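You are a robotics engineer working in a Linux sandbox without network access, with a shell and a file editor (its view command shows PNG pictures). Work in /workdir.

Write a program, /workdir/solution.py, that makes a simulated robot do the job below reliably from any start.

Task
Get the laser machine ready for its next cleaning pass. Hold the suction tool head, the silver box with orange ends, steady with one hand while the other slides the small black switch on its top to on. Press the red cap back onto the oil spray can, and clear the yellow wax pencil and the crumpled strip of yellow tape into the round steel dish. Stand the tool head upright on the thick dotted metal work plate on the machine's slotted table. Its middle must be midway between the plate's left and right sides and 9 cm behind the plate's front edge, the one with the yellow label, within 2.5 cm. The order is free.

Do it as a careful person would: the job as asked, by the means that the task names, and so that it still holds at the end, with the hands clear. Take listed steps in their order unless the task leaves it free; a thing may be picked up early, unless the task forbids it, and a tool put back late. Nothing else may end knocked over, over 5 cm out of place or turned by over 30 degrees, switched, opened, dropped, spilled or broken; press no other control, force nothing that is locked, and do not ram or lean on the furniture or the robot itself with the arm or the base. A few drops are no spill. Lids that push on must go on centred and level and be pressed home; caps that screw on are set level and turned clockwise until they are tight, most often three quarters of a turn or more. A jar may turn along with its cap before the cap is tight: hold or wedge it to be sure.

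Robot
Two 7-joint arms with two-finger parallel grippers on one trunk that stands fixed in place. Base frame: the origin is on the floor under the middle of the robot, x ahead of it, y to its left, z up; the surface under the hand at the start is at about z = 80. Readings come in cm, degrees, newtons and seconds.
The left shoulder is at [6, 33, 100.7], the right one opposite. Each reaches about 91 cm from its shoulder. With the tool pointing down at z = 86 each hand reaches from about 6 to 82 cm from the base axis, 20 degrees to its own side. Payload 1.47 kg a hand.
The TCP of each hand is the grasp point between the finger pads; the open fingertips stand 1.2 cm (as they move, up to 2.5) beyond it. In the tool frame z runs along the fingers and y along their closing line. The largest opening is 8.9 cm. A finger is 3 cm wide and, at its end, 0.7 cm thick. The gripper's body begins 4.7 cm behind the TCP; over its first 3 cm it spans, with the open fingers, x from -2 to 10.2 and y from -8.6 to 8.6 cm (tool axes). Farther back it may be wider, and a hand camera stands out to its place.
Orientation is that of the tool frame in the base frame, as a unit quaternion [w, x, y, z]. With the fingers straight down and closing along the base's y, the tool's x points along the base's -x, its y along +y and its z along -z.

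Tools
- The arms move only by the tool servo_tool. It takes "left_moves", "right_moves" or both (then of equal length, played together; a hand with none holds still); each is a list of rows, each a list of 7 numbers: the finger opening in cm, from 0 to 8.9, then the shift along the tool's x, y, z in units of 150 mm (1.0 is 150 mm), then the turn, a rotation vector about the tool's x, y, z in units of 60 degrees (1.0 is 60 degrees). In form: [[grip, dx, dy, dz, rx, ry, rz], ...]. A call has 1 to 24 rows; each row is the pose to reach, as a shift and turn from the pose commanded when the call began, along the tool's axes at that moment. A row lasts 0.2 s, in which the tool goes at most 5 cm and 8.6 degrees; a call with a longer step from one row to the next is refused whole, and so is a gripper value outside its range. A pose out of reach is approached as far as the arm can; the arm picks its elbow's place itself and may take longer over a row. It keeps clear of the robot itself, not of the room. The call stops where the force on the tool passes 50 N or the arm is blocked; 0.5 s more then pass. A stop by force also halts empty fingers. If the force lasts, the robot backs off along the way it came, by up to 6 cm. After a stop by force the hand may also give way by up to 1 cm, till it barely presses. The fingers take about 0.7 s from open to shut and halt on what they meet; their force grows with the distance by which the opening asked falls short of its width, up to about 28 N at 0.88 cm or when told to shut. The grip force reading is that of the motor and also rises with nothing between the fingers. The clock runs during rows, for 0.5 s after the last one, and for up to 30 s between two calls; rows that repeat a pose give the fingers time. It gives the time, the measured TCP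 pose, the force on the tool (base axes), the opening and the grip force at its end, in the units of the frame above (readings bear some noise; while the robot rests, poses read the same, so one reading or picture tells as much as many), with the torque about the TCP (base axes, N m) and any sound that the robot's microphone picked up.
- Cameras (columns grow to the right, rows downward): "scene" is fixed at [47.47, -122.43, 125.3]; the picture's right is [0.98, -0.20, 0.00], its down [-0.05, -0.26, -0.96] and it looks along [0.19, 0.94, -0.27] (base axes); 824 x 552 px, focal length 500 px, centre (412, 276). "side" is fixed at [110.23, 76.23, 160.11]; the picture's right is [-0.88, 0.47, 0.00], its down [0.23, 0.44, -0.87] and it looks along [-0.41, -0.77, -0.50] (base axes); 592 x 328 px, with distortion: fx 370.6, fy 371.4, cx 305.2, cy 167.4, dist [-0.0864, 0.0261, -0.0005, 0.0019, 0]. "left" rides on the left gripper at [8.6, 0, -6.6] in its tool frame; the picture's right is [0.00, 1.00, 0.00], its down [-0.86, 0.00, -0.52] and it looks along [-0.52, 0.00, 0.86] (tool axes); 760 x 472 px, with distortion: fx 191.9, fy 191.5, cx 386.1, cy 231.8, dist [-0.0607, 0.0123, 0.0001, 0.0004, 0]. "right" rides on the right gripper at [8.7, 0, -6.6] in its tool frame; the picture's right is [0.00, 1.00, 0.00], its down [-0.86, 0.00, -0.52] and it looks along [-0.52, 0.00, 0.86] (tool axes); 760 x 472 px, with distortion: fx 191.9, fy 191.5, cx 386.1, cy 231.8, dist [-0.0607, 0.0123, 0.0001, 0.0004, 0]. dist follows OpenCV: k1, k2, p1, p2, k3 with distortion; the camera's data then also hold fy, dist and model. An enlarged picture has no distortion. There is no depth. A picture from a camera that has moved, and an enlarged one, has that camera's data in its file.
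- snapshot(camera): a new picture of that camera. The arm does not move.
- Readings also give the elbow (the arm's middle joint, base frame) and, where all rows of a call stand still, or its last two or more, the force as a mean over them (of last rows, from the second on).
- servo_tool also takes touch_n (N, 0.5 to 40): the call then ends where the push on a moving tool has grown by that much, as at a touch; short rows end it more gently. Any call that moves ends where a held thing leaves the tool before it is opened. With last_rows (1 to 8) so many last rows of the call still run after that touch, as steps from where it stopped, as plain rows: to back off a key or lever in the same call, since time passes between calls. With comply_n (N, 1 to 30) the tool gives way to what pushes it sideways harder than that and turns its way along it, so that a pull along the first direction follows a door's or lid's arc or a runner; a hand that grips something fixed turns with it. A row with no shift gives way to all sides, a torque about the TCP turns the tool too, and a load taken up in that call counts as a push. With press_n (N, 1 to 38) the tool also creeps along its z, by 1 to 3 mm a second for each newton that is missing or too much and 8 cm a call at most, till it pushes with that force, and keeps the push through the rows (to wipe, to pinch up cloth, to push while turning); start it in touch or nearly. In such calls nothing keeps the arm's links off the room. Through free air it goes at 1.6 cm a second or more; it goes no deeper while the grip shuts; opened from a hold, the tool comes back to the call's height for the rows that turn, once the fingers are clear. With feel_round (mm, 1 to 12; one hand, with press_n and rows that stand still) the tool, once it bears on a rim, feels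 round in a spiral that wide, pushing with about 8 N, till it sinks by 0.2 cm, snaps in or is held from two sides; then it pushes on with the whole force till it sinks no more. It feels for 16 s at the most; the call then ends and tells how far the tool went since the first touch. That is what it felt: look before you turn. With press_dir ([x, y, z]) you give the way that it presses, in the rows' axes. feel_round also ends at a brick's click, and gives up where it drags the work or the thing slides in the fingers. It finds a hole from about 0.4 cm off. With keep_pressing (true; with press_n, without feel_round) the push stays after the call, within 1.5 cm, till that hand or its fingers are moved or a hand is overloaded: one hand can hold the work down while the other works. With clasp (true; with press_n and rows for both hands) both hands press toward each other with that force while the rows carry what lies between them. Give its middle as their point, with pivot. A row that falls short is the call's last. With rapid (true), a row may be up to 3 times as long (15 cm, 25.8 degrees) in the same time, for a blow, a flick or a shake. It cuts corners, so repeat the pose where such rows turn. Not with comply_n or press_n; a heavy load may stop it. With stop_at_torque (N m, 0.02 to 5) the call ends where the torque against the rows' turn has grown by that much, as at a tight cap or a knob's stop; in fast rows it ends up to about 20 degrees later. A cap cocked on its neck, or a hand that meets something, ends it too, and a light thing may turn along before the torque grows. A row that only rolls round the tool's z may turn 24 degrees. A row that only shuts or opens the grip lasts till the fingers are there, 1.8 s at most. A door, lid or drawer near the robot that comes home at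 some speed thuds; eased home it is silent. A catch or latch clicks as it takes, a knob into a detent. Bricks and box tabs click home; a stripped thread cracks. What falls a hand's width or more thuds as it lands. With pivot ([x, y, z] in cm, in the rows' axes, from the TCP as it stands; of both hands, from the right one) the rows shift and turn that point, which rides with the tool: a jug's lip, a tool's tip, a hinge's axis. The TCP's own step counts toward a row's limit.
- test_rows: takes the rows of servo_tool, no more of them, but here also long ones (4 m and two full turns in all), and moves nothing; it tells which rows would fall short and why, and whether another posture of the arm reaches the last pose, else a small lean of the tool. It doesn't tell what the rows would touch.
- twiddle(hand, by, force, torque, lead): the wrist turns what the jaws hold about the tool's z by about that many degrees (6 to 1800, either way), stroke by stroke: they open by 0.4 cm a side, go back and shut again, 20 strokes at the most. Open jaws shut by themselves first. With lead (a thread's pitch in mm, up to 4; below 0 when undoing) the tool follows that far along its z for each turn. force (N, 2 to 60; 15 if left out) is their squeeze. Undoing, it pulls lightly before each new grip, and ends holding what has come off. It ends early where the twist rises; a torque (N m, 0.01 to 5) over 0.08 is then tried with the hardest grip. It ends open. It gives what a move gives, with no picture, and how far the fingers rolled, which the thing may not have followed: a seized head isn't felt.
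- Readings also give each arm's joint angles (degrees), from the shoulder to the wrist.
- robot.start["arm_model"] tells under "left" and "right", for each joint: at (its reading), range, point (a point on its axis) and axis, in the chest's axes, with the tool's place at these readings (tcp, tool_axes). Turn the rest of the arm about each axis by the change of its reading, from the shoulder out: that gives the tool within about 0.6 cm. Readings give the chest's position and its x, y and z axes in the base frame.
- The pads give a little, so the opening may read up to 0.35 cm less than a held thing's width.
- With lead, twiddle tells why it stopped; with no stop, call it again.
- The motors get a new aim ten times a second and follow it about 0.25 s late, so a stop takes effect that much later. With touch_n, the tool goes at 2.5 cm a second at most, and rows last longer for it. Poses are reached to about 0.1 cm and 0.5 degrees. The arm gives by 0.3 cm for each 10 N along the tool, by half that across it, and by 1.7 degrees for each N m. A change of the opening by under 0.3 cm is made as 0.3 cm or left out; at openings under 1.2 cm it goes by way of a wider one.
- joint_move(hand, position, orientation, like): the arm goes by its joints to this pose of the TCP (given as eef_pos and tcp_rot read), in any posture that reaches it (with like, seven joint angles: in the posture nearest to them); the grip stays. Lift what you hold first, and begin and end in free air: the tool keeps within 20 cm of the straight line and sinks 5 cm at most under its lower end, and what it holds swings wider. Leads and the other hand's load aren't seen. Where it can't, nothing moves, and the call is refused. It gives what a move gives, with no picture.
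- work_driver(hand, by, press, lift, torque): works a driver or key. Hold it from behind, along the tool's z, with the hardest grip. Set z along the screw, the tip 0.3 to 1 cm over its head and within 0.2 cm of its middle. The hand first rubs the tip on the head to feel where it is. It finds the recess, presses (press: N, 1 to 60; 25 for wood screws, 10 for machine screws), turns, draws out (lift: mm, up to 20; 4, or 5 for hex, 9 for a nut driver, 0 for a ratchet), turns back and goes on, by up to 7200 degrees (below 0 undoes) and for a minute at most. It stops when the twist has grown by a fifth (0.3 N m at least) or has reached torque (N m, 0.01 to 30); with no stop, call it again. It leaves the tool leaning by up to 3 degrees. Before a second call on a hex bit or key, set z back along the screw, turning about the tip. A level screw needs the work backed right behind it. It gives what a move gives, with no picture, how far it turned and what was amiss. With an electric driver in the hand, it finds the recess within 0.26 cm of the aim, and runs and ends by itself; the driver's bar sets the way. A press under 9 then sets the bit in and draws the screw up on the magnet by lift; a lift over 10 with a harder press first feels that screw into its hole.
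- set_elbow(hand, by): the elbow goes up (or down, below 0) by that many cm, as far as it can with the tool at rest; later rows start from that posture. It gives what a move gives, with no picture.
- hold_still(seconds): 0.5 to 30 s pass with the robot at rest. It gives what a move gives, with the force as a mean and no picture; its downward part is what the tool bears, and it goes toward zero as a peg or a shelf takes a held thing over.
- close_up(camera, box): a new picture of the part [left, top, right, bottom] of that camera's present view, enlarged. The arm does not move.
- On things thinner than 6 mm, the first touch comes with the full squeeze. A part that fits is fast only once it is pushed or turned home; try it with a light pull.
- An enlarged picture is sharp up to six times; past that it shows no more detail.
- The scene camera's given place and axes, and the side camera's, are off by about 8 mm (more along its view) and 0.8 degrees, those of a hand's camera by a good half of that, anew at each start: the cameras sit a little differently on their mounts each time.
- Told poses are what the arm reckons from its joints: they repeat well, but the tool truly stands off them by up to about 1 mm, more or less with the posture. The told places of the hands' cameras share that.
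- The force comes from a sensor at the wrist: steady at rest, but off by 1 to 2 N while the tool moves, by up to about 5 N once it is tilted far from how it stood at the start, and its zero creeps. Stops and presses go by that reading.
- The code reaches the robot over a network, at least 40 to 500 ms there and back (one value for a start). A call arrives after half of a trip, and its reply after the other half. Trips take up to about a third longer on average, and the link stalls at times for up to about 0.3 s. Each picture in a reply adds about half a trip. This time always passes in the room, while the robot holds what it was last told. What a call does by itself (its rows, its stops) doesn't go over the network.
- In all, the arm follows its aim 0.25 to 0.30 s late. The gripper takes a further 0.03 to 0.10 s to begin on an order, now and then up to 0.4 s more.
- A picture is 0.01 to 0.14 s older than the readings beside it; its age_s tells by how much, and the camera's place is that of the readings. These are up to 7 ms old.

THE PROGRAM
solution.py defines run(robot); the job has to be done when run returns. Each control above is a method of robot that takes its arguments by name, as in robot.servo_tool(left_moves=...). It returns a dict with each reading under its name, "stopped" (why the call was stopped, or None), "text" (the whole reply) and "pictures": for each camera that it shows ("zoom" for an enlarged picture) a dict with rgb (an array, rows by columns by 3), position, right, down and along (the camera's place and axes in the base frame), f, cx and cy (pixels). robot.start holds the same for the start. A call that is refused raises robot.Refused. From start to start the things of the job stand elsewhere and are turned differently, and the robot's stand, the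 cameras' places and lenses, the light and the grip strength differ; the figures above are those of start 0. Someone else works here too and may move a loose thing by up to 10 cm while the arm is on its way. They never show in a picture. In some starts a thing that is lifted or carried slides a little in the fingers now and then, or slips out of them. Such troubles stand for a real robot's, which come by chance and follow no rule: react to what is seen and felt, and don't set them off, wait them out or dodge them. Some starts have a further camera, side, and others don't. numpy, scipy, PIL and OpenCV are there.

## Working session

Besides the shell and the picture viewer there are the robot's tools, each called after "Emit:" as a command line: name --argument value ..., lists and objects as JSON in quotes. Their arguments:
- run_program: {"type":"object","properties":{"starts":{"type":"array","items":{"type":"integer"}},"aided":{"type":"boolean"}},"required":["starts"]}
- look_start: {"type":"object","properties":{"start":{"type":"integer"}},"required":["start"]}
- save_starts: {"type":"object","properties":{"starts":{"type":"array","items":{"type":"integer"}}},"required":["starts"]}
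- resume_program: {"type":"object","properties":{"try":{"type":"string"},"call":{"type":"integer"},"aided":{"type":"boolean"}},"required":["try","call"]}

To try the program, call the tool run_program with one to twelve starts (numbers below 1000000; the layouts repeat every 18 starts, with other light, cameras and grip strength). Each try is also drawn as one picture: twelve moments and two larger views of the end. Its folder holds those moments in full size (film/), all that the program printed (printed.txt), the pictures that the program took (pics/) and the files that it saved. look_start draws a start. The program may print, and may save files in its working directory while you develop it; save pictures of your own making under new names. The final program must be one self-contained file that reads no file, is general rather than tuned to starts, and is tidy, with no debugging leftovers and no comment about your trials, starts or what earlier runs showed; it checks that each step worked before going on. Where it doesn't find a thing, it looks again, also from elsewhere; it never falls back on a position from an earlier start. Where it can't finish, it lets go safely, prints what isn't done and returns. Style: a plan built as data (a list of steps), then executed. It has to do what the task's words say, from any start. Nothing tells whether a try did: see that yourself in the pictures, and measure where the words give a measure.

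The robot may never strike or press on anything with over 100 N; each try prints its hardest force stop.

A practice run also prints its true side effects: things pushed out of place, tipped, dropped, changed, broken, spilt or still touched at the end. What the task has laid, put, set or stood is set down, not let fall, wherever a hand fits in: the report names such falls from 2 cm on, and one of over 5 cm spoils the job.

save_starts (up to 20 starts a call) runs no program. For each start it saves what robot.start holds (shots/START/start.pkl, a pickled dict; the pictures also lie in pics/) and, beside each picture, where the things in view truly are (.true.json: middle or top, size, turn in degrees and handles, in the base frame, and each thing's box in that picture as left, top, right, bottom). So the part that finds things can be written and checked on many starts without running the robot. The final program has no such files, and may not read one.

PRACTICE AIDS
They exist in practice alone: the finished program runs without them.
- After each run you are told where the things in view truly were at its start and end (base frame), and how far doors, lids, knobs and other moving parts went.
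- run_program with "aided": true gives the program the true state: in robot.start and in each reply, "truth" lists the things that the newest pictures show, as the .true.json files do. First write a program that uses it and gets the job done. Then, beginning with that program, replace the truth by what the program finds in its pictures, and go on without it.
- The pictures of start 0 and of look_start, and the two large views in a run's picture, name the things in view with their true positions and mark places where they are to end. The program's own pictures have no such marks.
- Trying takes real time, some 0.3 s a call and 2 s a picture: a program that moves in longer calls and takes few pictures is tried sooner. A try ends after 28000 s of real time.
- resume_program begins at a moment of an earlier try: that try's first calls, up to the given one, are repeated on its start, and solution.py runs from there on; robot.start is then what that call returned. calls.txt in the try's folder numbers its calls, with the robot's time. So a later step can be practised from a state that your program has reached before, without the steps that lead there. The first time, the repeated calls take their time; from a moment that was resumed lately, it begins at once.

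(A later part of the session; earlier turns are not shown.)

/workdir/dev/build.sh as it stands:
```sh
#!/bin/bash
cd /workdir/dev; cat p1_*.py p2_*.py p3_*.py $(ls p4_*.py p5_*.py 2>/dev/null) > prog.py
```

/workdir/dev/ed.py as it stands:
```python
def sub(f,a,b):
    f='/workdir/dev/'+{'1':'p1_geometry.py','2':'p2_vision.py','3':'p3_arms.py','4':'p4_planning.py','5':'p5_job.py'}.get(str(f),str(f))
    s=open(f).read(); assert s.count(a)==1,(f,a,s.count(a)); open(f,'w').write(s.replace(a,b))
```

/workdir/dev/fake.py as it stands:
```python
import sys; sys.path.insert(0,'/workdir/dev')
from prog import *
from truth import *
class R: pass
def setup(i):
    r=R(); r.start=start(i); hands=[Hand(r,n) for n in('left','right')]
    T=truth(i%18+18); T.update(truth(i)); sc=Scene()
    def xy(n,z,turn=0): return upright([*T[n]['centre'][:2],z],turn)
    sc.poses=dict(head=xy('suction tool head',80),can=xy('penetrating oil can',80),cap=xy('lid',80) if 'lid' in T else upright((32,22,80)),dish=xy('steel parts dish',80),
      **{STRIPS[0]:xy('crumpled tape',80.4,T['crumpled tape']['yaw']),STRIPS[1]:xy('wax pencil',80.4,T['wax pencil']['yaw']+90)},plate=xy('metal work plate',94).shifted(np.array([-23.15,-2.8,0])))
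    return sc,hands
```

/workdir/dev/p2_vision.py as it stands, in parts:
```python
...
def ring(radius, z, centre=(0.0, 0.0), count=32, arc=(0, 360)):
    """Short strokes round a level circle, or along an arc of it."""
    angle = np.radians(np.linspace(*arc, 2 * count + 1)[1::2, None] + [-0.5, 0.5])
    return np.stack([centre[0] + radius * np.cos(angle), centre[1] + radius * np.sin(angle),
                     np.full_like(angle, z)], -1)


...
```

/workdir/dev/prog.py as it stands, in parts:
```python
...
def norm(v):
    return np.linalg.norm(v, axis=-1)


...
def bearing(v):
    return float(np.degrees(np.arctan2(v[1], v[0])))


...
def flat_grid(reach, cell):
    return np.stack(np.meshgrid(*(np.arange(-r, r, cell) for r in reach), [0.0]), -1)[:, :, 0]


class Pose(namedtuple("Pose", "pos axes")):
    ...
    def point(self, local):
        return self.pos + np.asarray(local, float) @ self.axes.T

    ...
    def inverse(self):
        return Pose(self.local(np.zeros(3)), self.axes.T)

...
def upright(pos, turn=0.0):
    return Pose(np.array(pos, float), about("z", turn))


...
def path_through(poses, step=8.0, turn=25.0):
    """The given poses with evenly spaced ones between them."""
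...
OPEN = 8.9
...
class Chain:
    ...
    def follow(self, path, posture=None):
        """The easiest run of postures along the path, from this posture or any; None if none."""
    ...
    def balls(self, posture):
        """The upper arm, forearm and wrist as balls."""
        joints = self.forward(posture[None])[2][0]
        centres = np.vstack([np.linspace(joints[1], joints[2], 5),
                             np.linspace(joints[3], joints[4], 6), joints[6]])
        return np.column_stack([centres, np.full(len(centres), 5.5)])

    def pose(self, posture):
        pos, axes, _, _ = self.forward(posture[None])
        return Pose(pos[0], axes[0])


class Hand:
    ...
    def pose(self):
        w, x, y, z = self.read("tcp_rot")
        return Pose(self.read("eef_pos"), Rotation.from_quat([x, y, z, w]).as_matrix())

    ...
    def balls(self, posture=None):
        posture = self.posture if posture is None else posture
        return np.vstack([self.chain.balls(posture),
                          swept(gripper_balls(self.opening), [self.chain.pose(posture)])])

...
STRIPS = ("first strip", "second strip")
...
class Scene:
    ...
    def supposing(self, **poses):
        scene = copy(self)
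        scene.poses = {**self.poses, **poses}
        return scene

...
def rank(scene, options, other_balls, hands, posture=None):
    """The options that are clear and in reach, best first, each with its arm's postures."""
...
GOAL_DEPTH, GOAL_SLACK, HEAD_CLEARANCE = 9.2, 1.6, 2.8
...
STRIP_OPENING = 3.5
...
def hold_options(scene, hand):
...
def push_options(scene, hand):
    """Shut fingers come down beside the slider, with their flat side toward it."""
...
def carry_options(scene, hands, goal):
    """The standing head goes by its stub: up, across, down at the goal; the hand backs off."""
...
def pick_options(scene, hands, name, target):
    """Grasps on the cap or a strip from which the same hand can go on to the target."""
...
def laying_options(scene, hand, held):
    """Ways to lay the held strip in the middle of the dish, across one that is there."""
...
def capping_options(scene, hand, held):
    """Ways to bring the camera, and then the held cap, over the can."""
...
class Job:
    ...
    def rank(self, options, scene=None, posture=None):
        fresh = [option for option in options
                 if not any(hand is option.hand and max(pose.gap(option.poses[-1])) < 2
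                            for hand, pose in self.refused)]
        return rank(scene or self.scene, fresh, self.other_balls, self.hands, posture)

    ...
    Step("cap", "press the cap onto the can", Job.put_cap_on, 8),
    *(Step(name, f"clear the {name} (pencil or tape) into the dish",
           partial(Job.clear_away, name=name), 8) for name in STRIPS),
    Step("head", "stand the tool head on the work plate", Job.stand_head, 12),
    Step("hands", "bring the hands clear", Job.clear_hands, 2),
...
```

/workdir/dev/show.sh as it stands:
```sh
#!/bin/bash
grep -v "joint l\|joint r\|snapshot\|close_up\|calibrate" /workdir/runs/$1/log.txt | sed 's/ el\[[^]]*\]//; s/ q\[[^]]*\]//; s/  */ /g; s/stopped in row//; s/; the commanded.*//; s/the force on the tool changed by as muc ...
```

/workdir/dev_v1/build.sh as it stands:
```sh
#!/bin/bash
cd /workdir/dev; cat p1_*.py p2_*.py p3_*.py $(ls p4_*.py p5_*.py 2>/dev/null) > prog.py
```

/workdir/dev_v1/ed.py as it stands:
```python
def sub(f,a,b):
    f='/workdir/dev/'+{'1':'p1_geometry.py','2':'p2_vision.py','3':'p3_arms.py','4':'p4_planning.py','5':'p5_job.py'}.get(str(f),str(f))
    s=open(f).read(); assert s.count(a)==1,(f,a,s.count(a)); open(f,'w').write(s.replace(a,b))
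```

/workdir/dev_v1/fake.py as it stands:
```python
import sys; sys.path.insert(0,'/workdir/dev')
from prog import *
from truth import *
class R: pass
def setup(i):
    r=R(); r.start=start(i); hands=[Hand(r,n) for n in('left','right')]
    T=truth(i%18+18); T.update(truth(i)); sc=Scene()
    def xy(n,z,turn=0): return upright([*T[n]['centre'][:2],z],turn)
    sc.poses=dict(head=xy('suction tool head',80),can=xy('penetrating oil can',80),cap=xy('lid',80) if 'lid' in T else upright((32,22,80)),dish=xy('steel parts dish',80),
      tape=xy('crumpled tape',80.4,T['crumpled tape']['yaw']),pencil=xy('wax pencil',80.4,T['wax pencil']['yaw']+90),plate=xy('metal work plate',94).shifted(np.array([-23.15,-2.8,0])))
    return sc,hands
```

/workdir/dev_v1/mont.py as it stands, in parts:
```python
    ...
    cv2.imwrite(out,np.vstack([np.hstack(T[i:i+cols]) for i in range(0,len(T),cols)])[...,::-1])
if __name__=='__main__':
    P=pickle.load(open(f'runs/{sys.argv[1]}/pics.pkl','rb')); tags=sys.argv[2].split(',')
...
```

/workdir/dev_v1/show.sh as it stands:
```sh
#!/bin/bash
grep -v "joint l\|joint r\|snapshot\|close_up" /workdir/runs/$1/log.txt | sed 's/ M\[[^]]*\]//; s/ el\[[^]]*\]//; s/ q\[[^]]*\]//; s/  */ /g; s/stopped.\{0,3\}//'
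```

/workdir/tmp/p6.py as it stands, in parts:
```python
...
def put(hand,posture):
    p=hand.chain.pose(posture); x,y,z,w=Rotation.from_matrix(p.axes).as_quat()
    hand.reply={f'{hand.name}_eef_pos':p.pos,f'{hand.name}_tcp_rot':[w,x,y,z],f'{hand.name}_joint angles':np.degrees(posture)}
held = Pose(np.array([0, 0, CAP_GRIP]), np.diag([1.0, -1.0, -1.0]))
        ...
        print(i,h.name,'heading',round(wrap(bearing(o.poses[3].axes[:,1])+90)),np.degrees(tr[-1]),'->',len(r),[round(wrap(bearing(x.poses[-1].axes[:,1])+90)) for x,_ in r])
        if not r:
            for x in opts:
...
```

View /workdir/runs/022_start27/film.png

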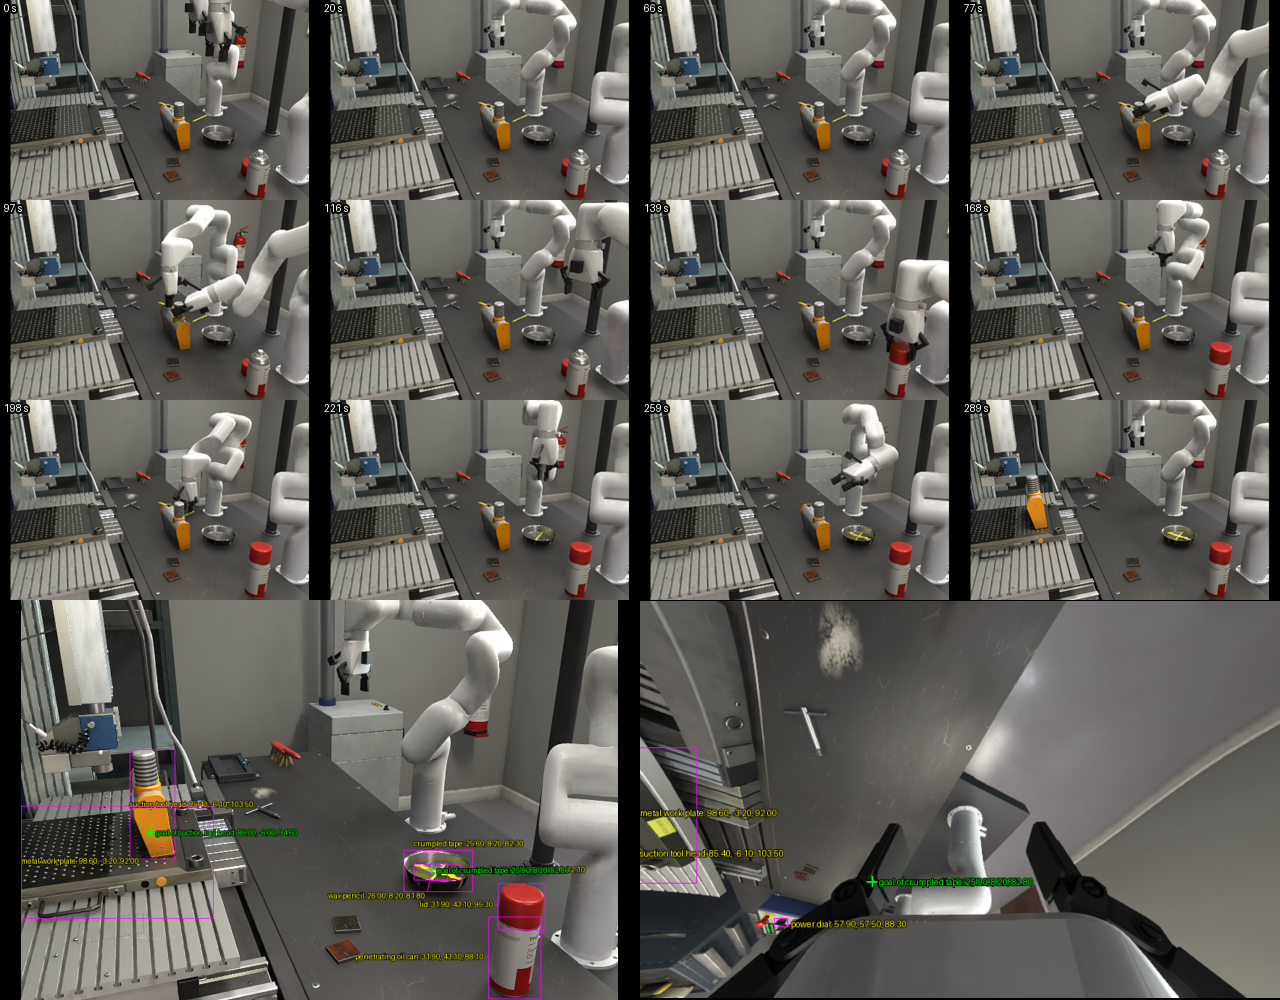

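```bash
cd /workdir && cat dev/sol_trace.py && cp solution.py solution_v022.py && cp dev/sol_trace.py solution.py
```

```text
import sys; sys.path.insert(0,'/workdir/dev')
from trace_run import run
```

Emit:
run_program --starts '[27,25]' --aided true

```text
start 27: the program ran to its end; ended at 264 s after 169 calls; force stops 0; side effects: none; picture: runs/023_start27/film.png
truly, at the start (base frame, cm): suction tool head middle [44.1, -0.3, 89.7], turned -90.0 degrees; tool head switch middle [43.8, -8.1, 92.8], slid to 0.0 (shut 0.0, open 0.9); penetrating oil can middle [32.0, 43.2, 88.1], turned -134.0 degrees; wax pencil middle [23.3, -15.6, 80.4], turned -65.0 degrees; steel parts dish middle [25.9, 8.2, 82.1], turned -129.0 degrees; crumpled tape middle [33.4, -40.1, 80.2], turned 123.0 degrees; metal work plate middle [98.6, -3.2, 92.0], turned -90.0 degrees; lid middle [27.0, 33.5, 82.3], turned -90.0 degrees; sooty test piece middle [51.5, 18.5, 80.4], turned -102.0 degrees
truly, at the end (base frame, cm): suction tool head middle [84.9, -6.3, 103.5], turned -92.0 degrees; tool head switch middle [84.4, -15.0, 106.6], slid to 0.9 (shut 0.0, open 0.9); penetrating oil can middle [31.9, 43.1, 88.1], turned -134.0 degrees; wax pencil middle [26.0, 8.1, 81.8], turned -50.0 degrees; steel parts dish middle [25.9, 8.2, 82.1], turned -129.0 degrees; crumpled tape middle [25.8, 8.2, 82.3], turned 120.0 degrees; metal work plate middle [98.6, -3.2, 92.0], turned -90.0 degrees; lid middle [31.9, 43.1, 95.3], turned -90.0 degrees; load key middle [47.8, 57.0, 88.1], slid to -0.0 (shut 0.0, open 0.4); park key middle [47.8, 63.5, 88.1], slid to -0.0 (shut 0.0, open 0.4); stop key middle [47.8, 73.5, 88.1], slid to -0.0 (shut 0.0, open 0.4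); head up key middle [52.4, 59.9, 88.1], slid to -0.0 (shut 0.0, open 0.4); chuck turn key middle [52.4, 55.6, 88.1], slid to -0.0 (shut 0.0, open 0.4); head down key middle [52.4, 64.2, 88.1], slid to -0.0 (shut 0.0, open 0.4); start key middle [47.8, 80.0, 88.1], slid to -0.0 (shut 0.0, open 0.4)
truly, parts that move: tool head switch slides from 0 (shut) to 9 (open) mm: 0 at the start, 0 to 9 on the way, 9 at the end; chuck turn key slides from 0 (shut) to 4 (open) mm: -0 at the start, -0 to -0 on the way, -0 at the end; emergency stop slides from 0 (shut) to 7 (open) mm: 0 at the start, 0 to 0 on the way, 0 at the end; load key slides from 0 (shut) to 4 (open) mm: -0 at the start, -0 to -0 on the way, -0 at the end; head up key slides from 0 (shut) to 4 (open) mm: -0 at the start, -0 to -0 on the way, -0 at the end; park key slides from 0 (shut) to 4 (open) mm: -0 at the start, -0 to -0 on the way, -0 at the end; power dial turns from 0 (shut) to 120 (open) degrees: 60 at the start, 60 to 60 on the way, 60 at the end; head down key slides from 0 (shut) to 4 (open) mm: -0 at the start, -0 to -0 on the way, -0 at the end
All done.

start 25: the program ran to its end; ended at 376 s after 209 calls; force stops 0; side effects: none; picture: runs/023_start25/film.png
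truly, at the start (base frame, cm): suction tool head middle [53.9, -21.0, 89.7], turned -90.0 degrees; tool head switch middle [53.7, -28.8, 92.8], slid to 0.0 (shut 0.0, open 0.9); penetrating oil can middle [20.0, 31.6, 88.1], turned -121.0 degrees; wax pencil middle [18.3, -12.4, 80.4], turned -178.0 degrees; steel parts dish middle [35.3, 4.0, 82.1], turned 136.0 degrees; crumpled tape middle [25.0, -32.7, 80.2], turned -74.0 degrees; metal work plate middle [98.6, -13.2, 92.0], turned -90.0 degrees; lid middle [27.0, 22.3, 82.3], turned -90.0 degrees; sooty test piece middle [51.5, 7.3, 80.4], turned -102.0 degrees; rusty test piece middle [55.0, 15.3, 80.4], turned -82.0 degrees
truly, at the end (base frame, cm): suction tool head middle [84.8, -16.3, 103.5], turned -90.0 degrees; tool head switch middle [84.6, -25.0, 106.6], slid to 0.9 (shut 0.0, open 0.9); penetrating oil can middle [19.9, 31.6, 88.1], turned -121.0 degrees; wax pencil middle [35.2, 4.1, 81.8], turned -170.0 degrees; steel parts dish middle [35.3, 4.0, 82.1], turned 136.0 degrees; crumpled tape middle [35.4, 4.0, 82.3], turned -39.0 degrees; metal work plate middle [98.6, -13.2, 92.0], turned -90.0 degrees; lid middle [19.9, 31.6, 95.3], turned 150.0 degrees; park key middle [47.8, 53.5, 88.1], slid to -0.0 (shut 0.0, open 0.4); stop key middle [47.8, 63.5, 88.1], slid to -0.0 (shut 0.0, open 0.4); load key middle [47.8, 47.0, 88.1], slid to -0.0 (shut 0.0, open 0.4); start key middle [47.8, 70.0, 88.1], slid to -0.0 (shut 0.0, open 0.4); table in key middle [52.4, 58.5, 88.1], slid to -0.0 (shut 0.0, open 0.4); head down key middle [52.4, 54.2, 88.1], slid to -0.0 (shut 0.0, open 0.4); table out key middle [52.4, 62.8, 88.1], slid to -0.0 (shut 0.0, open 0.4); head up key middle [52.4, 49.9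, 88.1], slid to -0.0 (shut 0.0, open 0.4)
truly, parts that move: tool head switch slides from 0 (shut) to 9 (open) mm: 0 at the start, 0 to 9 on the way, 9 at the end; chuck turn key slides from 0 (shut) to 4 (open) mm: -0 at the start, -0 to -0 on the way, -0 at the end; load key slides from 0 (shut) to 4 (open) mm: -0 at the start, -0 to -0 on the way, -0 at the end; power dial turns from 0 (shut) to 120 (open) degrees: 60 at the start, 60 to 60 on the way, 60 at the end; head up key slides from 0 (shut) to 4 (open) mm: -0 at the start, -0 to -0 on the way, -0 at the end; emergency stop slides from 0 (shut) to 7 (open) mm: 0 at the start, 0 to 0 on the way, 0 at the end; park key slides from 0 (shut) to 4 (open) mm: -0 at the start, -0 to -0 on the way, -0 at the end; head down key slides from 0 (shut) to 4 (open) mm: -0 at the start, -0 to -0 on the way, -0 at the end
Trying to press the cap onto the can: no hand has a free way to the can
All done.
```

```bash
cd /workdir && cp solution_v022.py solution.py; bash dev/show.sh 023_start27 | grep -n "" | sed -n '/find first/,$p' | grep -v "^[0-9]*:#.*test" | head -120 | cut -c1-150 | sed -n '1,8p;60,120p'; sed -n '85,125p' runs/022_start27/calls.txt | tr '\n' ';'
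```

```text
17: > find first strip 1.06 [ 23.34 -15.65 80.4 ] 25.2
18: > hunt second strip pts1131 0.92 [ 33.32 -40.07 80.25] -57.7 tilt 20.1 z[0.25 0.23 0.94]
19: > find second strip 0.92 [ 33.32 -40.07 80.4 ] -56.5
21: > begin left of 4 lean 60 [ 37. 11. 111.] [ 37. 11. 107.] [ 40. 8. 102.] [44. 5. 97.] hd -36
22:#31 t71 l p[ 36.9 10.57 106.76] F[-0.6 0. 1. ] M[0.07 0.06 0.05] w8.89 gf0.1 
23: > locate head n1 1.42 [44.17 -0.33 80. ] 0.5
24: > polish head zoom 1.41 [44.08 -0.31 80. ] 0.1
25:#34 t72 l p[ 39.88 8.38 102.14] F[-0.7 0.2 0.9] M[0.05 0.03 0.04] w8.89 gf0.0 
80:#88 t144 l p[ 31.96 43.2 101.13] F[-0.4 -0.1 0.1] M[ 0.02 -0.06 0. ] w0.0 gf22.1 
81:#89 t149 l T32 p[ 31.98 43.22 100. ] F[-0.7 -0.9 4.6] M[-0.02 -0.07 0.01] w0.0 gf21.7 ['heard: snap']  24 : touch
82:#90 t150 l p[ 32.01 43. 101.69] F[-0.4 0.1 0.2] M[-0.01 -0.06 -0.01] w0.0 gf21.7 
83:#91 t154 l T2 p[ 31.94 43.15 100. ] F[-0.2 -0.2 0.7] M[ 0.04 -0.03 0.01] w0.0 gf21.8  17 : touch
84:#92 t156 l p[ 31.93 43.06 107.98] F[-0.4 -0.3 0.3] M[ 0.05 -0.06 -0.01] w0.0 gf21.7 
85:#93 t158 l p[ 31.99 43.09 113.93] F[-0.8 0.1 0.2] M[ 0. -0.13 -0.01] w0.0 gf22.3 
86:#94 t159 l p[ 32.01 43.11 117.01] F[-0.4 -0.1 0.4] M[ 0.02 -0.06 0. ] w0.0 gf21.4 
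88: > begin right of 8 lean 0 [ 23. -16. 111.] [ 23. -16. 94.] [ 23. -16. 89.] [ 23. -16. 82.] [ 23. -16. 111.] [ 26. 8. 105.] hd 44
89:#100 t168 r p[ 23.33 -15.74 111. ] F[ 0.1 -0.2 -0.1] M[0.03 0.04 0.02] w3.47 gf0.1 
90:#101 t171 r p[ 23.46 -15.55 94.35] F[ 0.1 -0.2 0. ] M[0.03 0.02 0.02] w3.47 gf0.1 
91: > locate second strip n1 1.68 [ 23.2 -15.78 80.4 ] 25.2
92:#103 t172 r p[ 23.15 -15.77 88.94] F[-0.1 0. 0.1] M[ 0. -0.01 0.01] w3.47 gf0.0 
93: > locate second strip n1 1.66 [ 23.2 -15.81 80.4 ] 25.3
94:#105 t173 r p[ 23.25 -15.82 84.9 ] F[-0.2 0. 0.3] M[-0.01 -0.01 0.03] w3.47 gf0.1 
95:#106 t176 r T2 p[ 23.2 -15.78 82.46] F[-0.2 -0.6 1.3] M[0. 0.03 0.02] w3.47 gf0.4  12 : touch
96:#107 t177 r p[ 23.2 -15.8 82.57] F[ 0. -0.1 0. ] M[0.02 0.01 0.02] w3.47 gf0.1 
97:#108 t178 r p[ 23.2 -15.8 82.57] F[ 0.1 -0.1 -0.1] M[0.02 0.03 0.03] w0.86 gf28.2 
99: > begin right of 8 lean 0 [ 23. -16. 83.] [ 23. -16. 88.] [26. 8. 88.] [26. 8. 84.] hd 40
100:#110 t180 r p[ 23.14 -15.81 88.01] F[ 0. 0. -0.3] M[0. 0.03 0.01] w0.86 gf27.6 
101:#111 t182 r p[26.14 8.19 87.9 ] F[ 0.1 -0.2 0. ] M[0.02 0.02 0.02] w0.86 gf27.5 
102: TRUTH pencil [26.3, 8.3, 85.7] yaw -50.0 tilt 0
103: > locate dish n1 0.58 [25.87 7.97 80. ] 0.0
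104:#113 t183 r p[25.79 7.96 87.6 ] F[ 0. -0.2 -0.6] M[0.02 0.01 0.01] w0.86 gf27.6 
105:#114 t187 r T2 p[25.89 8. 83.99] F[-0.1 -0.2 0.6] M[0. 0.02 0.02] w0.86 gf27.4  15 : touch
106:#115 t188 r p[25.87 7.98 84.09] F[ 0.2 -0.4 0.1] M[0.06 0.04 0.02] w0.86 gf27.7 
107:#116 t189 r p[25.87 7.99 84.1 ] F[-0.2 -0.3 0.2] M[ 0.04 -0.03 0.02] w1.72 gf0.0 
108:#117 t191 r p[25.94 7.98 96.03] F[-0.1 0. 0. ] M[0.02 0. 0.02] w1.72 gf0.1 
109: TRUTH pencil [26.0, 8.1, 81.8] yaw -50.0 tilt 0
110: > locate second strip n1 1.53 [26.07 8.07 82.1 ] 39.7
111:#119 t194 r p[ 25.93 7.99 102.01] F[-0.2 0. -0.3] M[ 0.01 -0.01 0.01] w1.72 gf0.0 
112:#120 t196 r p[ 25.95 8. 111.11] F[ 0.1 -0.1 0. ] M[0.02 0.02 0.02] w1.72 gf0.1 
114: > begin right of 8 lean 0 [ 33. -40. 111.] [ 33. -40. 94.] [ 33. -40. 89.] [ 33. -40. 82.] [ 33. -40. 111.] [ 26. 8. 105.] hd 22
115:#123 t199 r p[ 33.28 -40.08 111.04] F[0. 0. 0.1] M[0.01 0.02 0.01] w3.51 gf0.0 
116:#124 t200 r p[ 33.29 -40.05 94.38] F[-0.1 0. 0.5] M[ 0. -0.01 0.01] w3.51 gf0.1 
117: > locate second strip n1 1.54 [ 33.49 -40.14 80.4 ] -58.8
118:#126 t202 r p[ 33.49 -40.13 88.86] F[ 0.1 -0.5 0. ] M[0.09 0.02 0.02] w3.51 gf0.1 
119: > locate second strip n1 1.49 [ 33.62 -40.11 80.4 ] -59.4
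120:#128 t203 r p[ 33.66 -40.08 84.92] F[ 0. -0.3 0.1] M[0.05 0.01 0.03] w3.51 gf0.0 
121:#129 t206 r T2 p[ 33.56 -40.13 82.47] F[ 0. -0.4 0.7] M[0.03 0.02 0.01] w3.51 gf0.2  12 : touch
122:#130 t207 r p[ 33.65 -40.18 82.58] F[ 0.1 -0.2 0. ] M[0.04 0.03 0.02] w3.51 gf0.1 
123:#131 t208 r p[ 33.64 -40.18 82.57] F[ 0.1 -0.4 0.3] M[0.04 0.03 0.02] w1.4 gf27.5 
125: > begin right of 8 lean 0 [ 34. -40. 83.] [ 34. -40. 88.] [26. 8. 88.] [26. 8. 84.] hd -60
126:#133 t210 r p[ 33.56 -40.16 88.07] F[ 0.4 -0.1 -0.1] M[0.01 0.07 0.02] w1.4 gf27.7 
127:#134 t214 r p[25.89 7.87 87.93] F[-0.1 -0.2 0.3] M[ 0.02 -0.01 0.02] w1.4 gf28.2 
128: TRUTH tape [25.8, 8.0, 85.6] yaw 120.0 tilt 1
129: > locate dish n1 0.44 [25.73 8.23 80. ] 0.0
130:#136 t215 r p[25.73 8.15 87.62] F[-0.1 -0.3 -0.3] M[ 0.04 -0.01 0.03] w1.4 gf28.0 
131:#137 t218 r T2 p[25.72 8.07 84.97] F[ 0.8 -1.4 0.2] M[0. 0.01 0.01] w1.4 gf28.3  11 : touch
132:#138 t219 r p[25.75 8.15 85.11] F[ 0.6 -1.9 0.5] M[-0.02 0.01 0.04] w1.4 gf28.2 
133:#139 t220 r p[25.81 8.24 85.08] F[ 0.1 -0.3 0.1] M[0.04 0.02 0.03] w2.3 gf0.0 
134:#140 t222 r p[25.71 8.13 97.15] F[ 0.3 -0.2 0.4] M[0.01 0.07 0.02] w2.26 gf0.2 
135: TRUTH tape [25.8, 8.2, 82.3] yaw 120.0 tilt 1
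136: > locate second strip n1 1.61 [26.17 8.2 82.1 ] -140.3
137:#142 t225 r p[ 25.76 8.17 103.13] F[ 0.3 -0.1 0.2] M[0.02 0.04 0.03] w2.3 gf0.2 
138:#143 t226 r p[ 25.77 8.2 110.95] F[ 0.2 -0.1 -0.1] M[0.01 0.04 0.02] w2.3 gf0.1 
140: > begin right of 8 lean 65 [ 35. 5. 111.] [ 35. 5. 107.] [ 39. 5. 102.] [44. 5. 97.] [ 44. 5. 113.] [ 85. -1. 113.] [ 85. -1. 111.] [ 74. -1. 116
141:#147 t231 hold_ r p[ 34.92 5.06 110.97] F[0. 0.1 0.1] M[-0.02 0.03 0.02] w2.3 gf0.0 
142:#148 t232 r p[ 34.93 5.06 110.96] F[ 0. -0.1 0. ] M[0. 0.02 0.04] w8.89 gf0.0 
143:#149 t233 r p[ 34.9 5.05 106.7 ] F[0.2 0.3 0.3] M[-0.03 0.07 -0.01] w8.89 gf0.1 
144: > locate head n1 1.51 [43.88 -0.4 80. ] -0.7
145: > polish head zoom 1.34 [43.72 -0.4 80. ] -1.7
85 141.9 s servo_tool;86 142.0 s snapshot;87 143.6 s servo_tool;88 144.8 s servo_tool;89 150.4 s servo_tool;90 151.4 s servo_tool;91 155.4 s servo_tool;92 156.7 s servo_tool;93 159.0 s servo_tool;94 159.9 s servo_tool;95 162.0 s joint_move;96 164.1 s joint_move;97 166.6 s joint_move;98 168.2 s joint_move;99 168.3 s test_rows;100 169.5 s servo_tool;101 171.9 s servo_tool;102 172.1 s snapshot;103 173.3 s servo_tool;104 173.4 s snapshot;105 174.6 s servo_tool;106 177.7 s servo_tool;107 178.6 s servo_tool;108 179.6 s servo_tool;109 180.7 s servo_tool;110 182.0 s servo_tool;111 184.1 s servo_tool;112 185.2 s test_rows;113 186.4 s servo_tool;114 188.1 s servo_tool;115 188.2 s snapshot;116 189.6 s servo_tool;117 191.1 s servo_tool;118 193.8 s joint_move;119 193.9 s test_rows;120 195.6 s servo_tool;121 195.7 s snapshot;122 196.9 s servo_tool;123 197.0 s snapshot;124 198.2 s servo_tool;125 201.4 s servo_tool;
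```

```bash
cd /workdir && ls runs/022_start27/pics | grep png | tr '\n' ' '; ls runs/022_start27/film; cat runs/022_start27/pics/$(ls runs/022_start27/pics | grep json | tail -1) | head -c 600
```

```text
000_left.png 000_right.png 000_scene.png 000_side.png 005_left.png 008_left.png 011_left.png 013_left.png 015_left.png 020_right.png 024_right.png 026_right.png 029_right.png 031_right.png 038_left.png 039_zoom.png 042_left.png 043_zoom.png 046_left.png 047_zoom.png 055_right.png 056_zoom.png 065_right.png 066_zoom.png 082_left.png 084_left.png 091_left.png 092_zoom.png 095_left.png 096_zoom.png 103_left.png 122_right.png 124_right.png 137_right.png 143_right.png 145_right.png 154_right.png 161_right.png 169_right.png 171_right.png 180_right.png 187_right.png 197_right.png 198_zoom.png 200_right.png 201_zoom.png 203_right.png 204_zoom.png 213_right.png 214_zoom.png 00_0s.png
01_20s.png
02_66s.png
03_77s.png
04_97s.png
05_116s.png
06_139s.png
07_168s.png
08_198s.png
09_221s.png
10_259s.png
11_289s.png
{"position": [71.63, -0.82, 126.48], "right": [0.0002, -1.0, -0.0069], "down": [-0.8311, 0.0038, -0.556], "along": [0.556, 0.0059, -0.8311], "f": 714.9, "cx": 211.5, "cy": 309.4, "age_s": 0.049}
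```

```bash
cd /workdir && python - <<'EOF'
import cv2,numpy as np
ims=[cv2.imread(f'runs/022_start27/pics/{n}_right.png') for n in ('122','124','137','143','145','154')]
ims=[im[60:400,180:600] for im in ims]
cv2.imwrite('tmp/a.png',np.vstack([np.hstack(ims[:3]),np.hstack(ims[3:])]))
EOF
```

```text
(no output)
```

View /workdir/tmp/a.png

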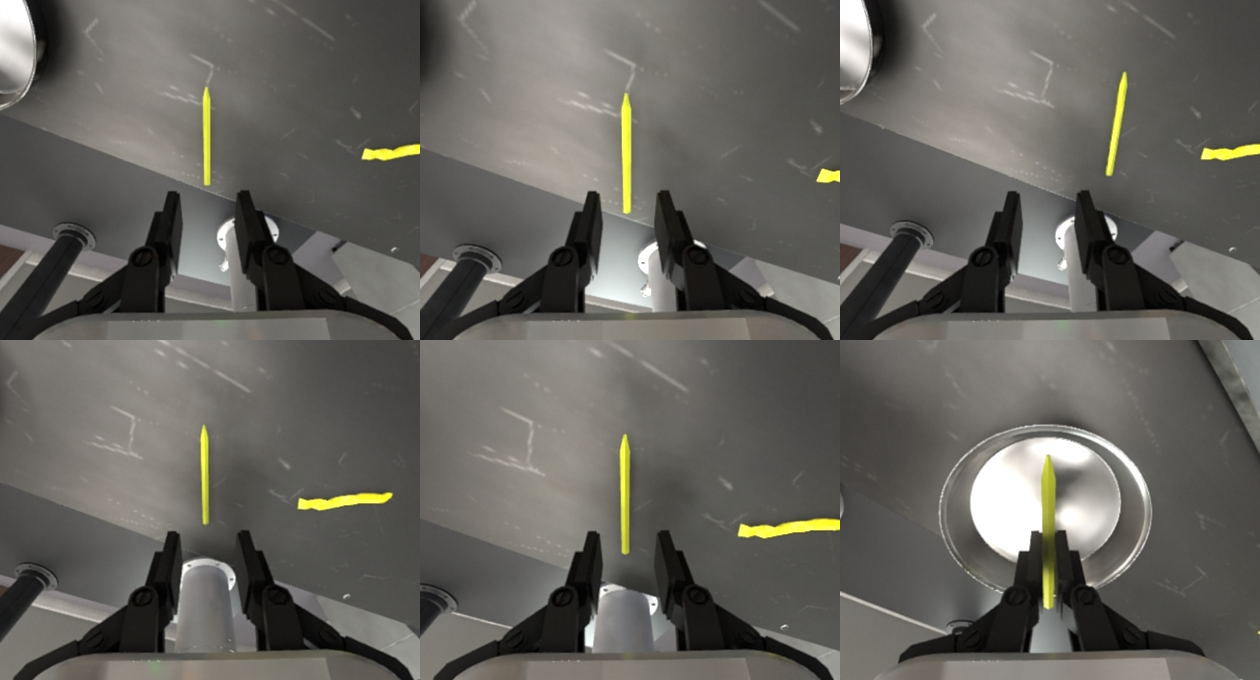

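```bash
cd /workdir && sed -i 's/        if not r:/        if len(r)<3:/' tmp/p6.py && python tmp/p6.py 7; bash dev/show.sh 023_start25 | grep -n "begin\|PRINT\|find c" | cut -c1-220 | head -20; grep -A3 -B3 "REFUSED\|test left" runs/023_start25/log.txt | grep "test left" | cut -c1-260
```

```text
7 left heading -20 [ 27. -37.   0. 173.   0.  44.   7.] -> 2 [-140, 120]
     160 [30.4, 34.9, 7.9, 42.1, 23.1, 40.8, 36.1, 28.1, 51.1, 73.6, -4.1, 43.5, 86.2] True 3.1
     180 [30.4, 34.9, 7.9, 42.1, 23.1, 40.8, 36.1, 28.1, 51.1, 74.0, -4.7, 43.6, 86.2] True 3.1
     -160 [30.4, 34.9, 7.9, 42.1, 23.1, 40.8, 36.1, 28.1, 51.1, 74.6, -2.7, 43.6, 86.2] True 3.1
     -140 [30.4, 34.9, 7.9, 42.1, 23.1, 40.8, 36.1, 28.1, 51.1, 74.8, 0.4, 43.6, 86.2] True 3.1
     -120 [30.4, 34.9, 7.9, 42.1, 23.1, 40.8, 36.1, 28.1, 51.1, 74.8, -0.6, 43.6, 86.2] True 3.1
     -100 [30.4, 34.9, 7.9, 42.1, 23.1, 40.8, 36.1, 28.1, 51.1, 74.8, -1.5, 43.6, 86.2] True 3.1
     -80 [30.4, 34.9, 7.9, 42.1, 23.1, 40.8, 36.1, 28.1, 51.1, 74.8, -1.1, 43.6, 86.2] True 3.1
     -60 [30.4, 34.9, 7.9, 42.1, 23.1, 40.8, 36.1, 28.1, 51.1, 74.8, -2.2, 43.6, 86.2] True 3.1
     -40 [30.4, 34.9, 7.9, 42.1, 23.1, 40.8, 36.1, 28.1, 51.1, 74.8, -4.0, 43.6, 86.2] True 3.1
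     -20 [30.4, 34.9, 7.9, 42.1, 23.1, 40.8, 36.1, 28.1, 51.1, 74.8, -4.0, 43.6, 86.2] True 3.1
     0 [30.4, 34.9, 7.9, 42.1, 23.1, 40.8, 36.1, 28.1, 51.1, 74.8, -2.9, 43.6, 86.2] True 3.1
     20 [30.4, 34.9, 7.9, 42.1, 23.1, 40.8, 36.1, 28.1, 51.1, 74.8, -4.4, 43.6, 86.2] True 3.1
     40 [30.4, 34.9, 7.9, 42.1, 23.1, 40.8, 36.1, 28.1, 51.1, 74.8, -3.5, 43.5, 86.2] True 3.1
     60 [30.4, 34.9, 7.9, 42.1, 23.1, 40.8, 36.1, 28.1, 51.1, 74.8, -1.1, 43.4, 86.2] True 3.1
     80 [30.4, 34.9, 7.9, 42.1, 23.1, 40.8, 36.1, 28.1, 51.1, 74.8, -1.5, 43.5, 86.2] True 3.1
     100 [30.4, 34.9, 7.9, 42.1, 23.1, 40.8, 36.1, 28.1, 51.1, 74.8, -1.1, 43.6, 86.2] True 3.1
     120 [30.4, 34.9, 7.9, 42.1, 23.1, 40.8, 36.1, 28.1, 51.0, 74.8, 0.4, 43.6, 86.2] True 3.1
     140 [30.4, 34.9, 7.9, 42.1, 23.1, 40.8, 36.1, 28.1, 50.6, 74.8, -1.4, 43.6, 86.2] True 3.1
4: > find can 0.19 [19.97 31.73 80. ] 0.0
15: > find cap 0.86 [27.07 22.43 80. ] 0.0
21: > begin left of 4 lean 75 [ 48. -9. 111.] [ 48. -9. 107.] [ 50. -12. 102.] [ 54. -15. 97.] hd -45
33: > begin right of 3 lean 0 [ 54. -26. 111.] [ 54. -26. 102.] [ 54. -26. 95.] hd -0
55: > begin left of 8 lean 0 [ 27. 22. 111.] [27. 22. 95.] [27. 22. 90.] [27. 22. 83.] [ 27. 22. 111.] [ 20. 32. 105.] hd 2
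62:PRINT Trying to press the cap onto the can: no hand has a free way to the can
69: > find can 0.21 [19.97 31.63 80. ] 0.0
73: > find cap 0.80 [27.07 22.4 80. ] 0.0
75: > begin left of 8 lean 0 [ 27. 22. 111.] [27. 22. 95.] [27. 22. 90.] [27. 22. 83.] [ 27. 22. 111.] [ 20. 32. 105.] hd 1
83: > begin left of 2 lean 0 [27. 22. 83.] [ 27. 22. 102.] [ 27. 37. 102.] [ 20. 32. 102.] [20. 32. 96.] hd -140
108: > begin right of 8 lean 0 [ 18. -12. 111.] [ 18. -12. 94.] [ 18. -12. 89.] [ 18. -12. 82.] [ 18. -12. 111.] [ 35. 4. 105.] hd 84
119: > begin right of 8 lean 0 [ 18. -13. 83.] [ 18. -13. 88.] [35. 4. 88.] [35. 4. 84.] hd 100
134: > begin right of 8 lean 25 [ 25. -32. 111.] [ 25. -32. 94.] [ 25. -32. 89.] [ 25. -32. 82.] [ 25. -32. 111.] [ 35. 4. 105.] hd 156
145: > begin right of 8 lean 25 [ 25. -33. 83.] [ 25. -33. 88.] [35. 4. 88.] [35. 4. 84.] hd 140
160: > begin right of 8 lean 55 [ 45. -15. 111.] [ 45. -15. 107.] [ 48. -15. 102.] [ 54. -15. 97.] [ 54. -15. 113.] [ 85. -11. 113.] [ 85. -11. 111.] [ 75. -10. 118.] hd -0
185:PRINT All done.
#31 test left every row is in reach
#65 test left every row is in reach
#106 test left every row is in reach
#113 test left every row is in reach
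```

```bash
cd /workdir && python - <<'EOF'
import sys; sys.path.insert(0,'dev')
from ed import sub
sub(3,"(0, 0), 7.5, np.inf)","(0, 0), 5.5, np.inf)")
sub(4,"""        grips, opening, leans = product([0.0], range(0, 360, 20)), OPEN, [0]
""","""        grips, opening, leans = product([0.0], range(0, 360, 20)), OPEN, {0: 0, -15: 4}
""")
sub(4,"""        grips, opening, leans = product([0, -2, 2, -4, 4], (0, 180)), STRIP_OPENING, [0, 25]
""","""        grips, opening, leans = product([0, -2, 2, -4, 4], (0, 180)), STRIP_OPENING, {0: 0, 25: 1.7}
""")
sub(4,"cost = (abs(shift) / 2 + lean / 15 + twist","cost = (abs(shift) / 2 + leans[lean] + twist")
EOF
bash dev/build.sh
cat > tmp/mc.py <<'EOF'
"""Planner coverage on shuffled layouts."""
import sys; sys.path.insert(0,'dev')
from fake import *
import time
np.set_printoptions(precision=0,suppress=True,linewidth=200)
S=[setup(i) for i in range(18)]
def put(hand,posture):
    p=hand.chain.pose(posture); x,y,z,w=Rotation.from_matrix(p.axes).as_quat()
    hand.reply={f'{hand.name}_eef_pos':p.pos,f'{hand.name}_tcp_rot':[w,x,y,z],f'{hand.name}_joint angles':np.degrees(posture)}
from itertools import combinations
def gaps(sc):
    out={}
    pts={'head':flat_grid((3.2,11.2),.8),'can':ring(3.3,0)[:,0],'cap':ring(3.3,0)[:,0],'dish':ring(7.5,0)[:,0],STRIPS[0]:flat_grid((6,.5),.5),STRIPS[1]:flat_grid((6,.5),.5)}
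    for a,b in combinations(pts,2):
        A=sc.poses[a].point(pts[a].reshape(-1,3))[:,:2]; B=sc.poses[b].point(pts[b].reshape(-1,3))[:,:2]
        out[a,b]=norm(A[:,None]-B).min() if norm(sc.poses[a].pos-sc.poses[b].pos)>7.5 else 0
    return out
G=[gaps(s) for s,_ in S]; MIN={k:min(g[k] for g in G) for k in G[0]}
def layout(seed,move=0):
    rng=np.random.default_rng(seed)
    while True:
        base,H=S[rng.integers(18)]; sc=base.supposing()
        for n in ['head','can','cap','dish',*STRIPS]:
            p=S[rng.integers(18)][0].poses[n]
            sc.poses[n]=upright(p.pos+np.r_[rng.uniform(-3,3,2),0],p.turn+(rng.uniform(0,360) if n in STRIPS else 0))
        if sc.poses['head'].pos[0]>sc.front-13 or abs(sc.poses['head'].pos[1]-sc.poses['plate'].pos[1]-9)>22: continue
        if norm(sc.poses['cap'].pos-sc.poses['can'].pos)>25: continue
        g=gaps(sc)
        if all(g[k]>max(min(MIN[k],6)*0.8,1.5) for k in g): return sc,H
def check(sc,H):
    far=lambda h: H[h is H[0]].balls(H[h is H[0]].rest); bad=[]
    sc=sc.supposing()
    hold=rank(sc,hold_options(sc,H[0]),far,H)
    if not any(rank(sc,push_options(sc,H[1]),lambda h:H[0].balls(t[-1]),H) for o,t in hold[:4]): bad.append('switch')
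    ways=rank(sc,pick_options(sc,H,'cap',sc.poses['can'].pos),far,H); cap=sc.poses.pop('cap'); info=''
    if not ways: bad.append('cap pick')
    else:
        o,t=ways[0]; h=o.hand; tr=h.chain.follow(path_through(o.poses[:4],12.),t[0]); put(h,tr[-1])
        held=o.poses[3].inverse()@upright(cap.pos,bearing(o.poses[3].axes[:,1])+90)
        r=rank(sc,capping_options(sc,h,held),far,H,h.posture)
        if o.poses[3].tilt<170: info+=' leaned'
        if not r: bad.append('capping')
    for n in STRIPS:
        ways=rank(sc,pick_options(sc,H,n,sc.poses['dish'].pos),far,H); p=sc.poses.pop(n)
        if not ways: bad.append(n); continue
        o,t=ways[0]; h=o.hand; tr=h.chain.follow(path_through(o.poses[:4],12.),t[0]); put(h,tr[-1]); held=o.poses[3].inverse()@p
        r=rank(sc,laying_options(sc,h,held),far,H,h.posture)
        if not r: bad.append('lay '+n)
        else: sc.poses[n]=r[0][0].poses[-1]@held
    goal=sc.poses['plate']@upright((GOAL_DEPTH,0,0))
    if not rank(sc,carry_options(sc,H,goal),far,H): bad.append('carry')
    return bad,info
if __name__=='__main__':
    for seed in range(int(sys.argv[1]),int(sys.argv[2])):
        sc,H=layout(seed); bad,info=check(sc,H)
        if bad or info: print(seed,bad,info,' '.join(f'{k[:3]}{v.pos[:2]}' for k,v in sc.poses.items()),flush=True)
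EOF
time (OMP_NUM_THREADS=1 python tmp/mc.py 0 60 > tmp/mc0.txt & OMP_NUM_THREADS=1 python tmp/mc.py 60 120 > tmp/mc1.txt; wait); cat tmp/mc0.txt tmp/mc1.txt
```

```text
7 []  leaned hea[ 54. -16.] can[38. 27.] cap[20. 24.] dis[35.  6.] fir[ 35. -39.] sec[42. -9.] pla[ 81. -31.]
8 []  leaned hea[56. -0.] can[30. 40.] cap[20. 22.] dis[33. -9.] fir[ 42. -27.] sec[ 27. -42.] pla[75. -6.]
11 []  leaned hea[ 48. -24.] can[26. 45.] cap[26. 36.] dis[28. 20.] fir[ 34. -51.] sec[ 20. -30.] pla[ 80. -31.]
15 ['first strip']  hea[ 46. -36.] can[38. 29.] cap[33. 13.] dis[50.  2.] fir[ 39. -40.] sec[ 25. -33.] pla[ 80. -31.]
30 ['capping']  leaned hea[53. -3.] can[18. 32.] cap[27. 36.] dis[29.  5.] fir[ 45. -40.] sec[ 25. -27.] pla[75. -6.]
81 ['switch']  hea[ 63. -43.] can[31. 41.] cap[34. 30.] dis[37. -2.] fir[ 41. -29.] sec[19. -7.] pla[ 81. -31.]
94 []  leaned hea[ 52. -12.] can[29. 45.] cap[20. 25.] dis[35.  9.] fir[ 37. -44.] sec[ 26. -41.] pla[ 75. -31.]
real	4m49.767s
user	9m24.350s
sys	0m3.625s
```

```bash
cd /workdir && grep -H "left the fingers\|sit well\|hang straight\|slipped\|lost" runs/0{1,2}*/printed.txt | sed 's/printed.txt:Trying to//' | cut -c1-140 | sort | uniq -c; ls runs | sed 's/.*start//' | sort -n | uniq -c | tr '\n' ' '; grep -h "locate_held_cap" runs/0{14,15,16,21,23}*/log.txt | sed 's/.*shift//' | tr '\n' ' '
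```

```text
      9 0       1 1       1 2       1 3       1 4       1 5       5 6       1 7       1 8       1 9       1 10       1 11       2 12       1 13       3 14       1 15       1 16       2 17       1 18       1 19       1 20       2 21       1 22       1 23       1 24       2 25       1 26       2 27       1 28       1 29  [-0.08  0.   -0.16]  [-0.64  0.   -1.24]  [-0.08 -0.   -0.2 ]  [-0.28 -0.   -0.16]  [-0.16 -0.   -0.12]  [-0.2   0.   -0.24]  [-0.12  0.   -0.24]  [-0.12 -0.   -0.28]  [-0.16 -0.   -0.24]  [-0.16  0.   -0.16]  [-0.    0.   -0.32] grep: runs/015*/log.txt: No such file or directory
```

```bash
cd /workdir && for f in runs/0{1,2}*/printed.txt; do n=$(grep -v "^All done" $f | sed 's/Trying to //; s/ the tool head on the work plate//; s/(pencil or tape) into the dish//' | cut -c1-90 | sort | uniq -c | tr '\n' ';' | sed 's/  */ /g'); [ -n "$n" ] && echo "$(dirname $f | sed 's/runs.//'): $n" | cut -c1-400; done; grep -l "\-0.64  0.   -1.24" runs/*/log.txt
```

```text
012_start1:  1 Not done: switch the tool head on; clear the pencil into the dish; clear the tape into the; 5 clear the pencil into the dish: the pencil is not to be seen; 1 clear the pencil into the dish: the pencil is not where it was; 6 clear the tape into the dish: the tape does not get down into the dish; 5 stand: its switch is not on yet; 5 switch the tool head on: the head is not where it wa
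012_start2:  1 Not done: clear the tape into the dish; 6 clear the tape into the dish: the tape does not get down into the dish;
012_start3:  1 Not done: clear the tape into the dish; 1 clear the tape into the dish: the right hand was stopped in row 4 (right hand): the held t; 4 clear the tape into the dish: the tape is not to be seen; 1 clear the tape into the dish: the tape is not where it was;
013_start10:  1 Not done: clear the tape into the dish; 1 clear the tape into the dish: the fingers did not close on the tape; 5 clear the tape into the dish: the tape does not get down into the dish;
013_start11:  1 Not done: clear the tape into the dish; 1 clear the tape into the dish: the fingers did not close on the tape; 5 clear the tape into the dish: the tape does not get down into the dish;
013_start5:  1 clear the pencil into the dish: it found no way there; nothing moved;
013_start6:  1 Not done: stand; 4 stand: the head is not where it was; 1 stand: the right hand did not arrive: stopped in row 19 (right hand): the held thing left ;
013_start8:  5 clear the pencil into the dish: the pencil does not get down into the dish;
013_start9:  1 Not done: clear the tape into the dish; 6 clear the tape into the dish: the tape does not get down into the dish; 1 stand: the right hand did not arrive: stopped in row 6 (right hand): the held thing left t;
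014_start13:  1 stand: the right hand did not arrive: stopped in row 5 (right hand): the held thing left t;
014_start14:  1 Not done: stand; 7 stand: no hand has a free way there; 1 stand: the left hand did not arrive: stopped in row 1 (left hand): the held thing left the;
014_start15:  1 press the cap onto the can: the right hand did not arrive: out of reach;
015_start14:  1 282.2 4.05 [0.7, 2.7, -14.5]; 14 None [([84.9, -6.0, 105.2], 1, -90.0)] None None None;
016_start14:  1 None 4.05 [ 1. 2.7 -14.6]; 1 True 4.07 [ 2.1 1.5 -7.9]; 1 [85.2, -6.0, 103.6] 2; 2 [85.3, -6.0, 104.9]; 1 [85.3, -6.1, 104.9];
017_start6:  1 [-0.01 1. -0.03]; 1 [-0.93 -0.02 -0.38]] [ 60.7 -28.8 85.5]; 1 False; 1 [60.5, -27.9, 91.8] 11 -90.0 | hand [ 58. -23.4 98.4] 4.0 [ -1.1 1. -12.5] [ 0.44 0.; 1 [60.8, -28.6, 85.5] 112 -89.0 | hand [ 57.3 -20.6 114.1] 3.0 [-0.1 -0.6 -0.8] [ 0.04 -0.11; 1 [60.8, -28.7, 85.5] 112 -89.0 | hand [ 54. -23.2 82.9] 4.04 [-1.9 1.3 0. ] [-0.04 0. ; 1 [61.7, -27.8, 96.0] 10 -90.0 | hand [ 59. 
018_start6:  1 Not done: stand; 7 stand: the hand met something on its way to the head; 1 stand: the right hand did not arrive: stopped in row 5 (right hand): the held thing left t;
019_start6:  1 Not done: stand; 8 stand: no hand has a free way to the head;
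020_start6:  2 stand: the right hand did not arrive: stopped in row 5 (right hand): the held thing left t;
022_start25:  2 press the cap onto the can: no hand has a free way to the can;
022_start27:  1 clear the first strip : the fingers did not close on the first strip; 1 clear the first strip : the first strip has moved;
022_start29:  1 stand: the right hand did not arrive: stopped in row 5 (right hand): the held thing left t;
023_start25:  1 press the cap onto the can: no hand has a free way to the can;
runs/014_start14/log.txt
```

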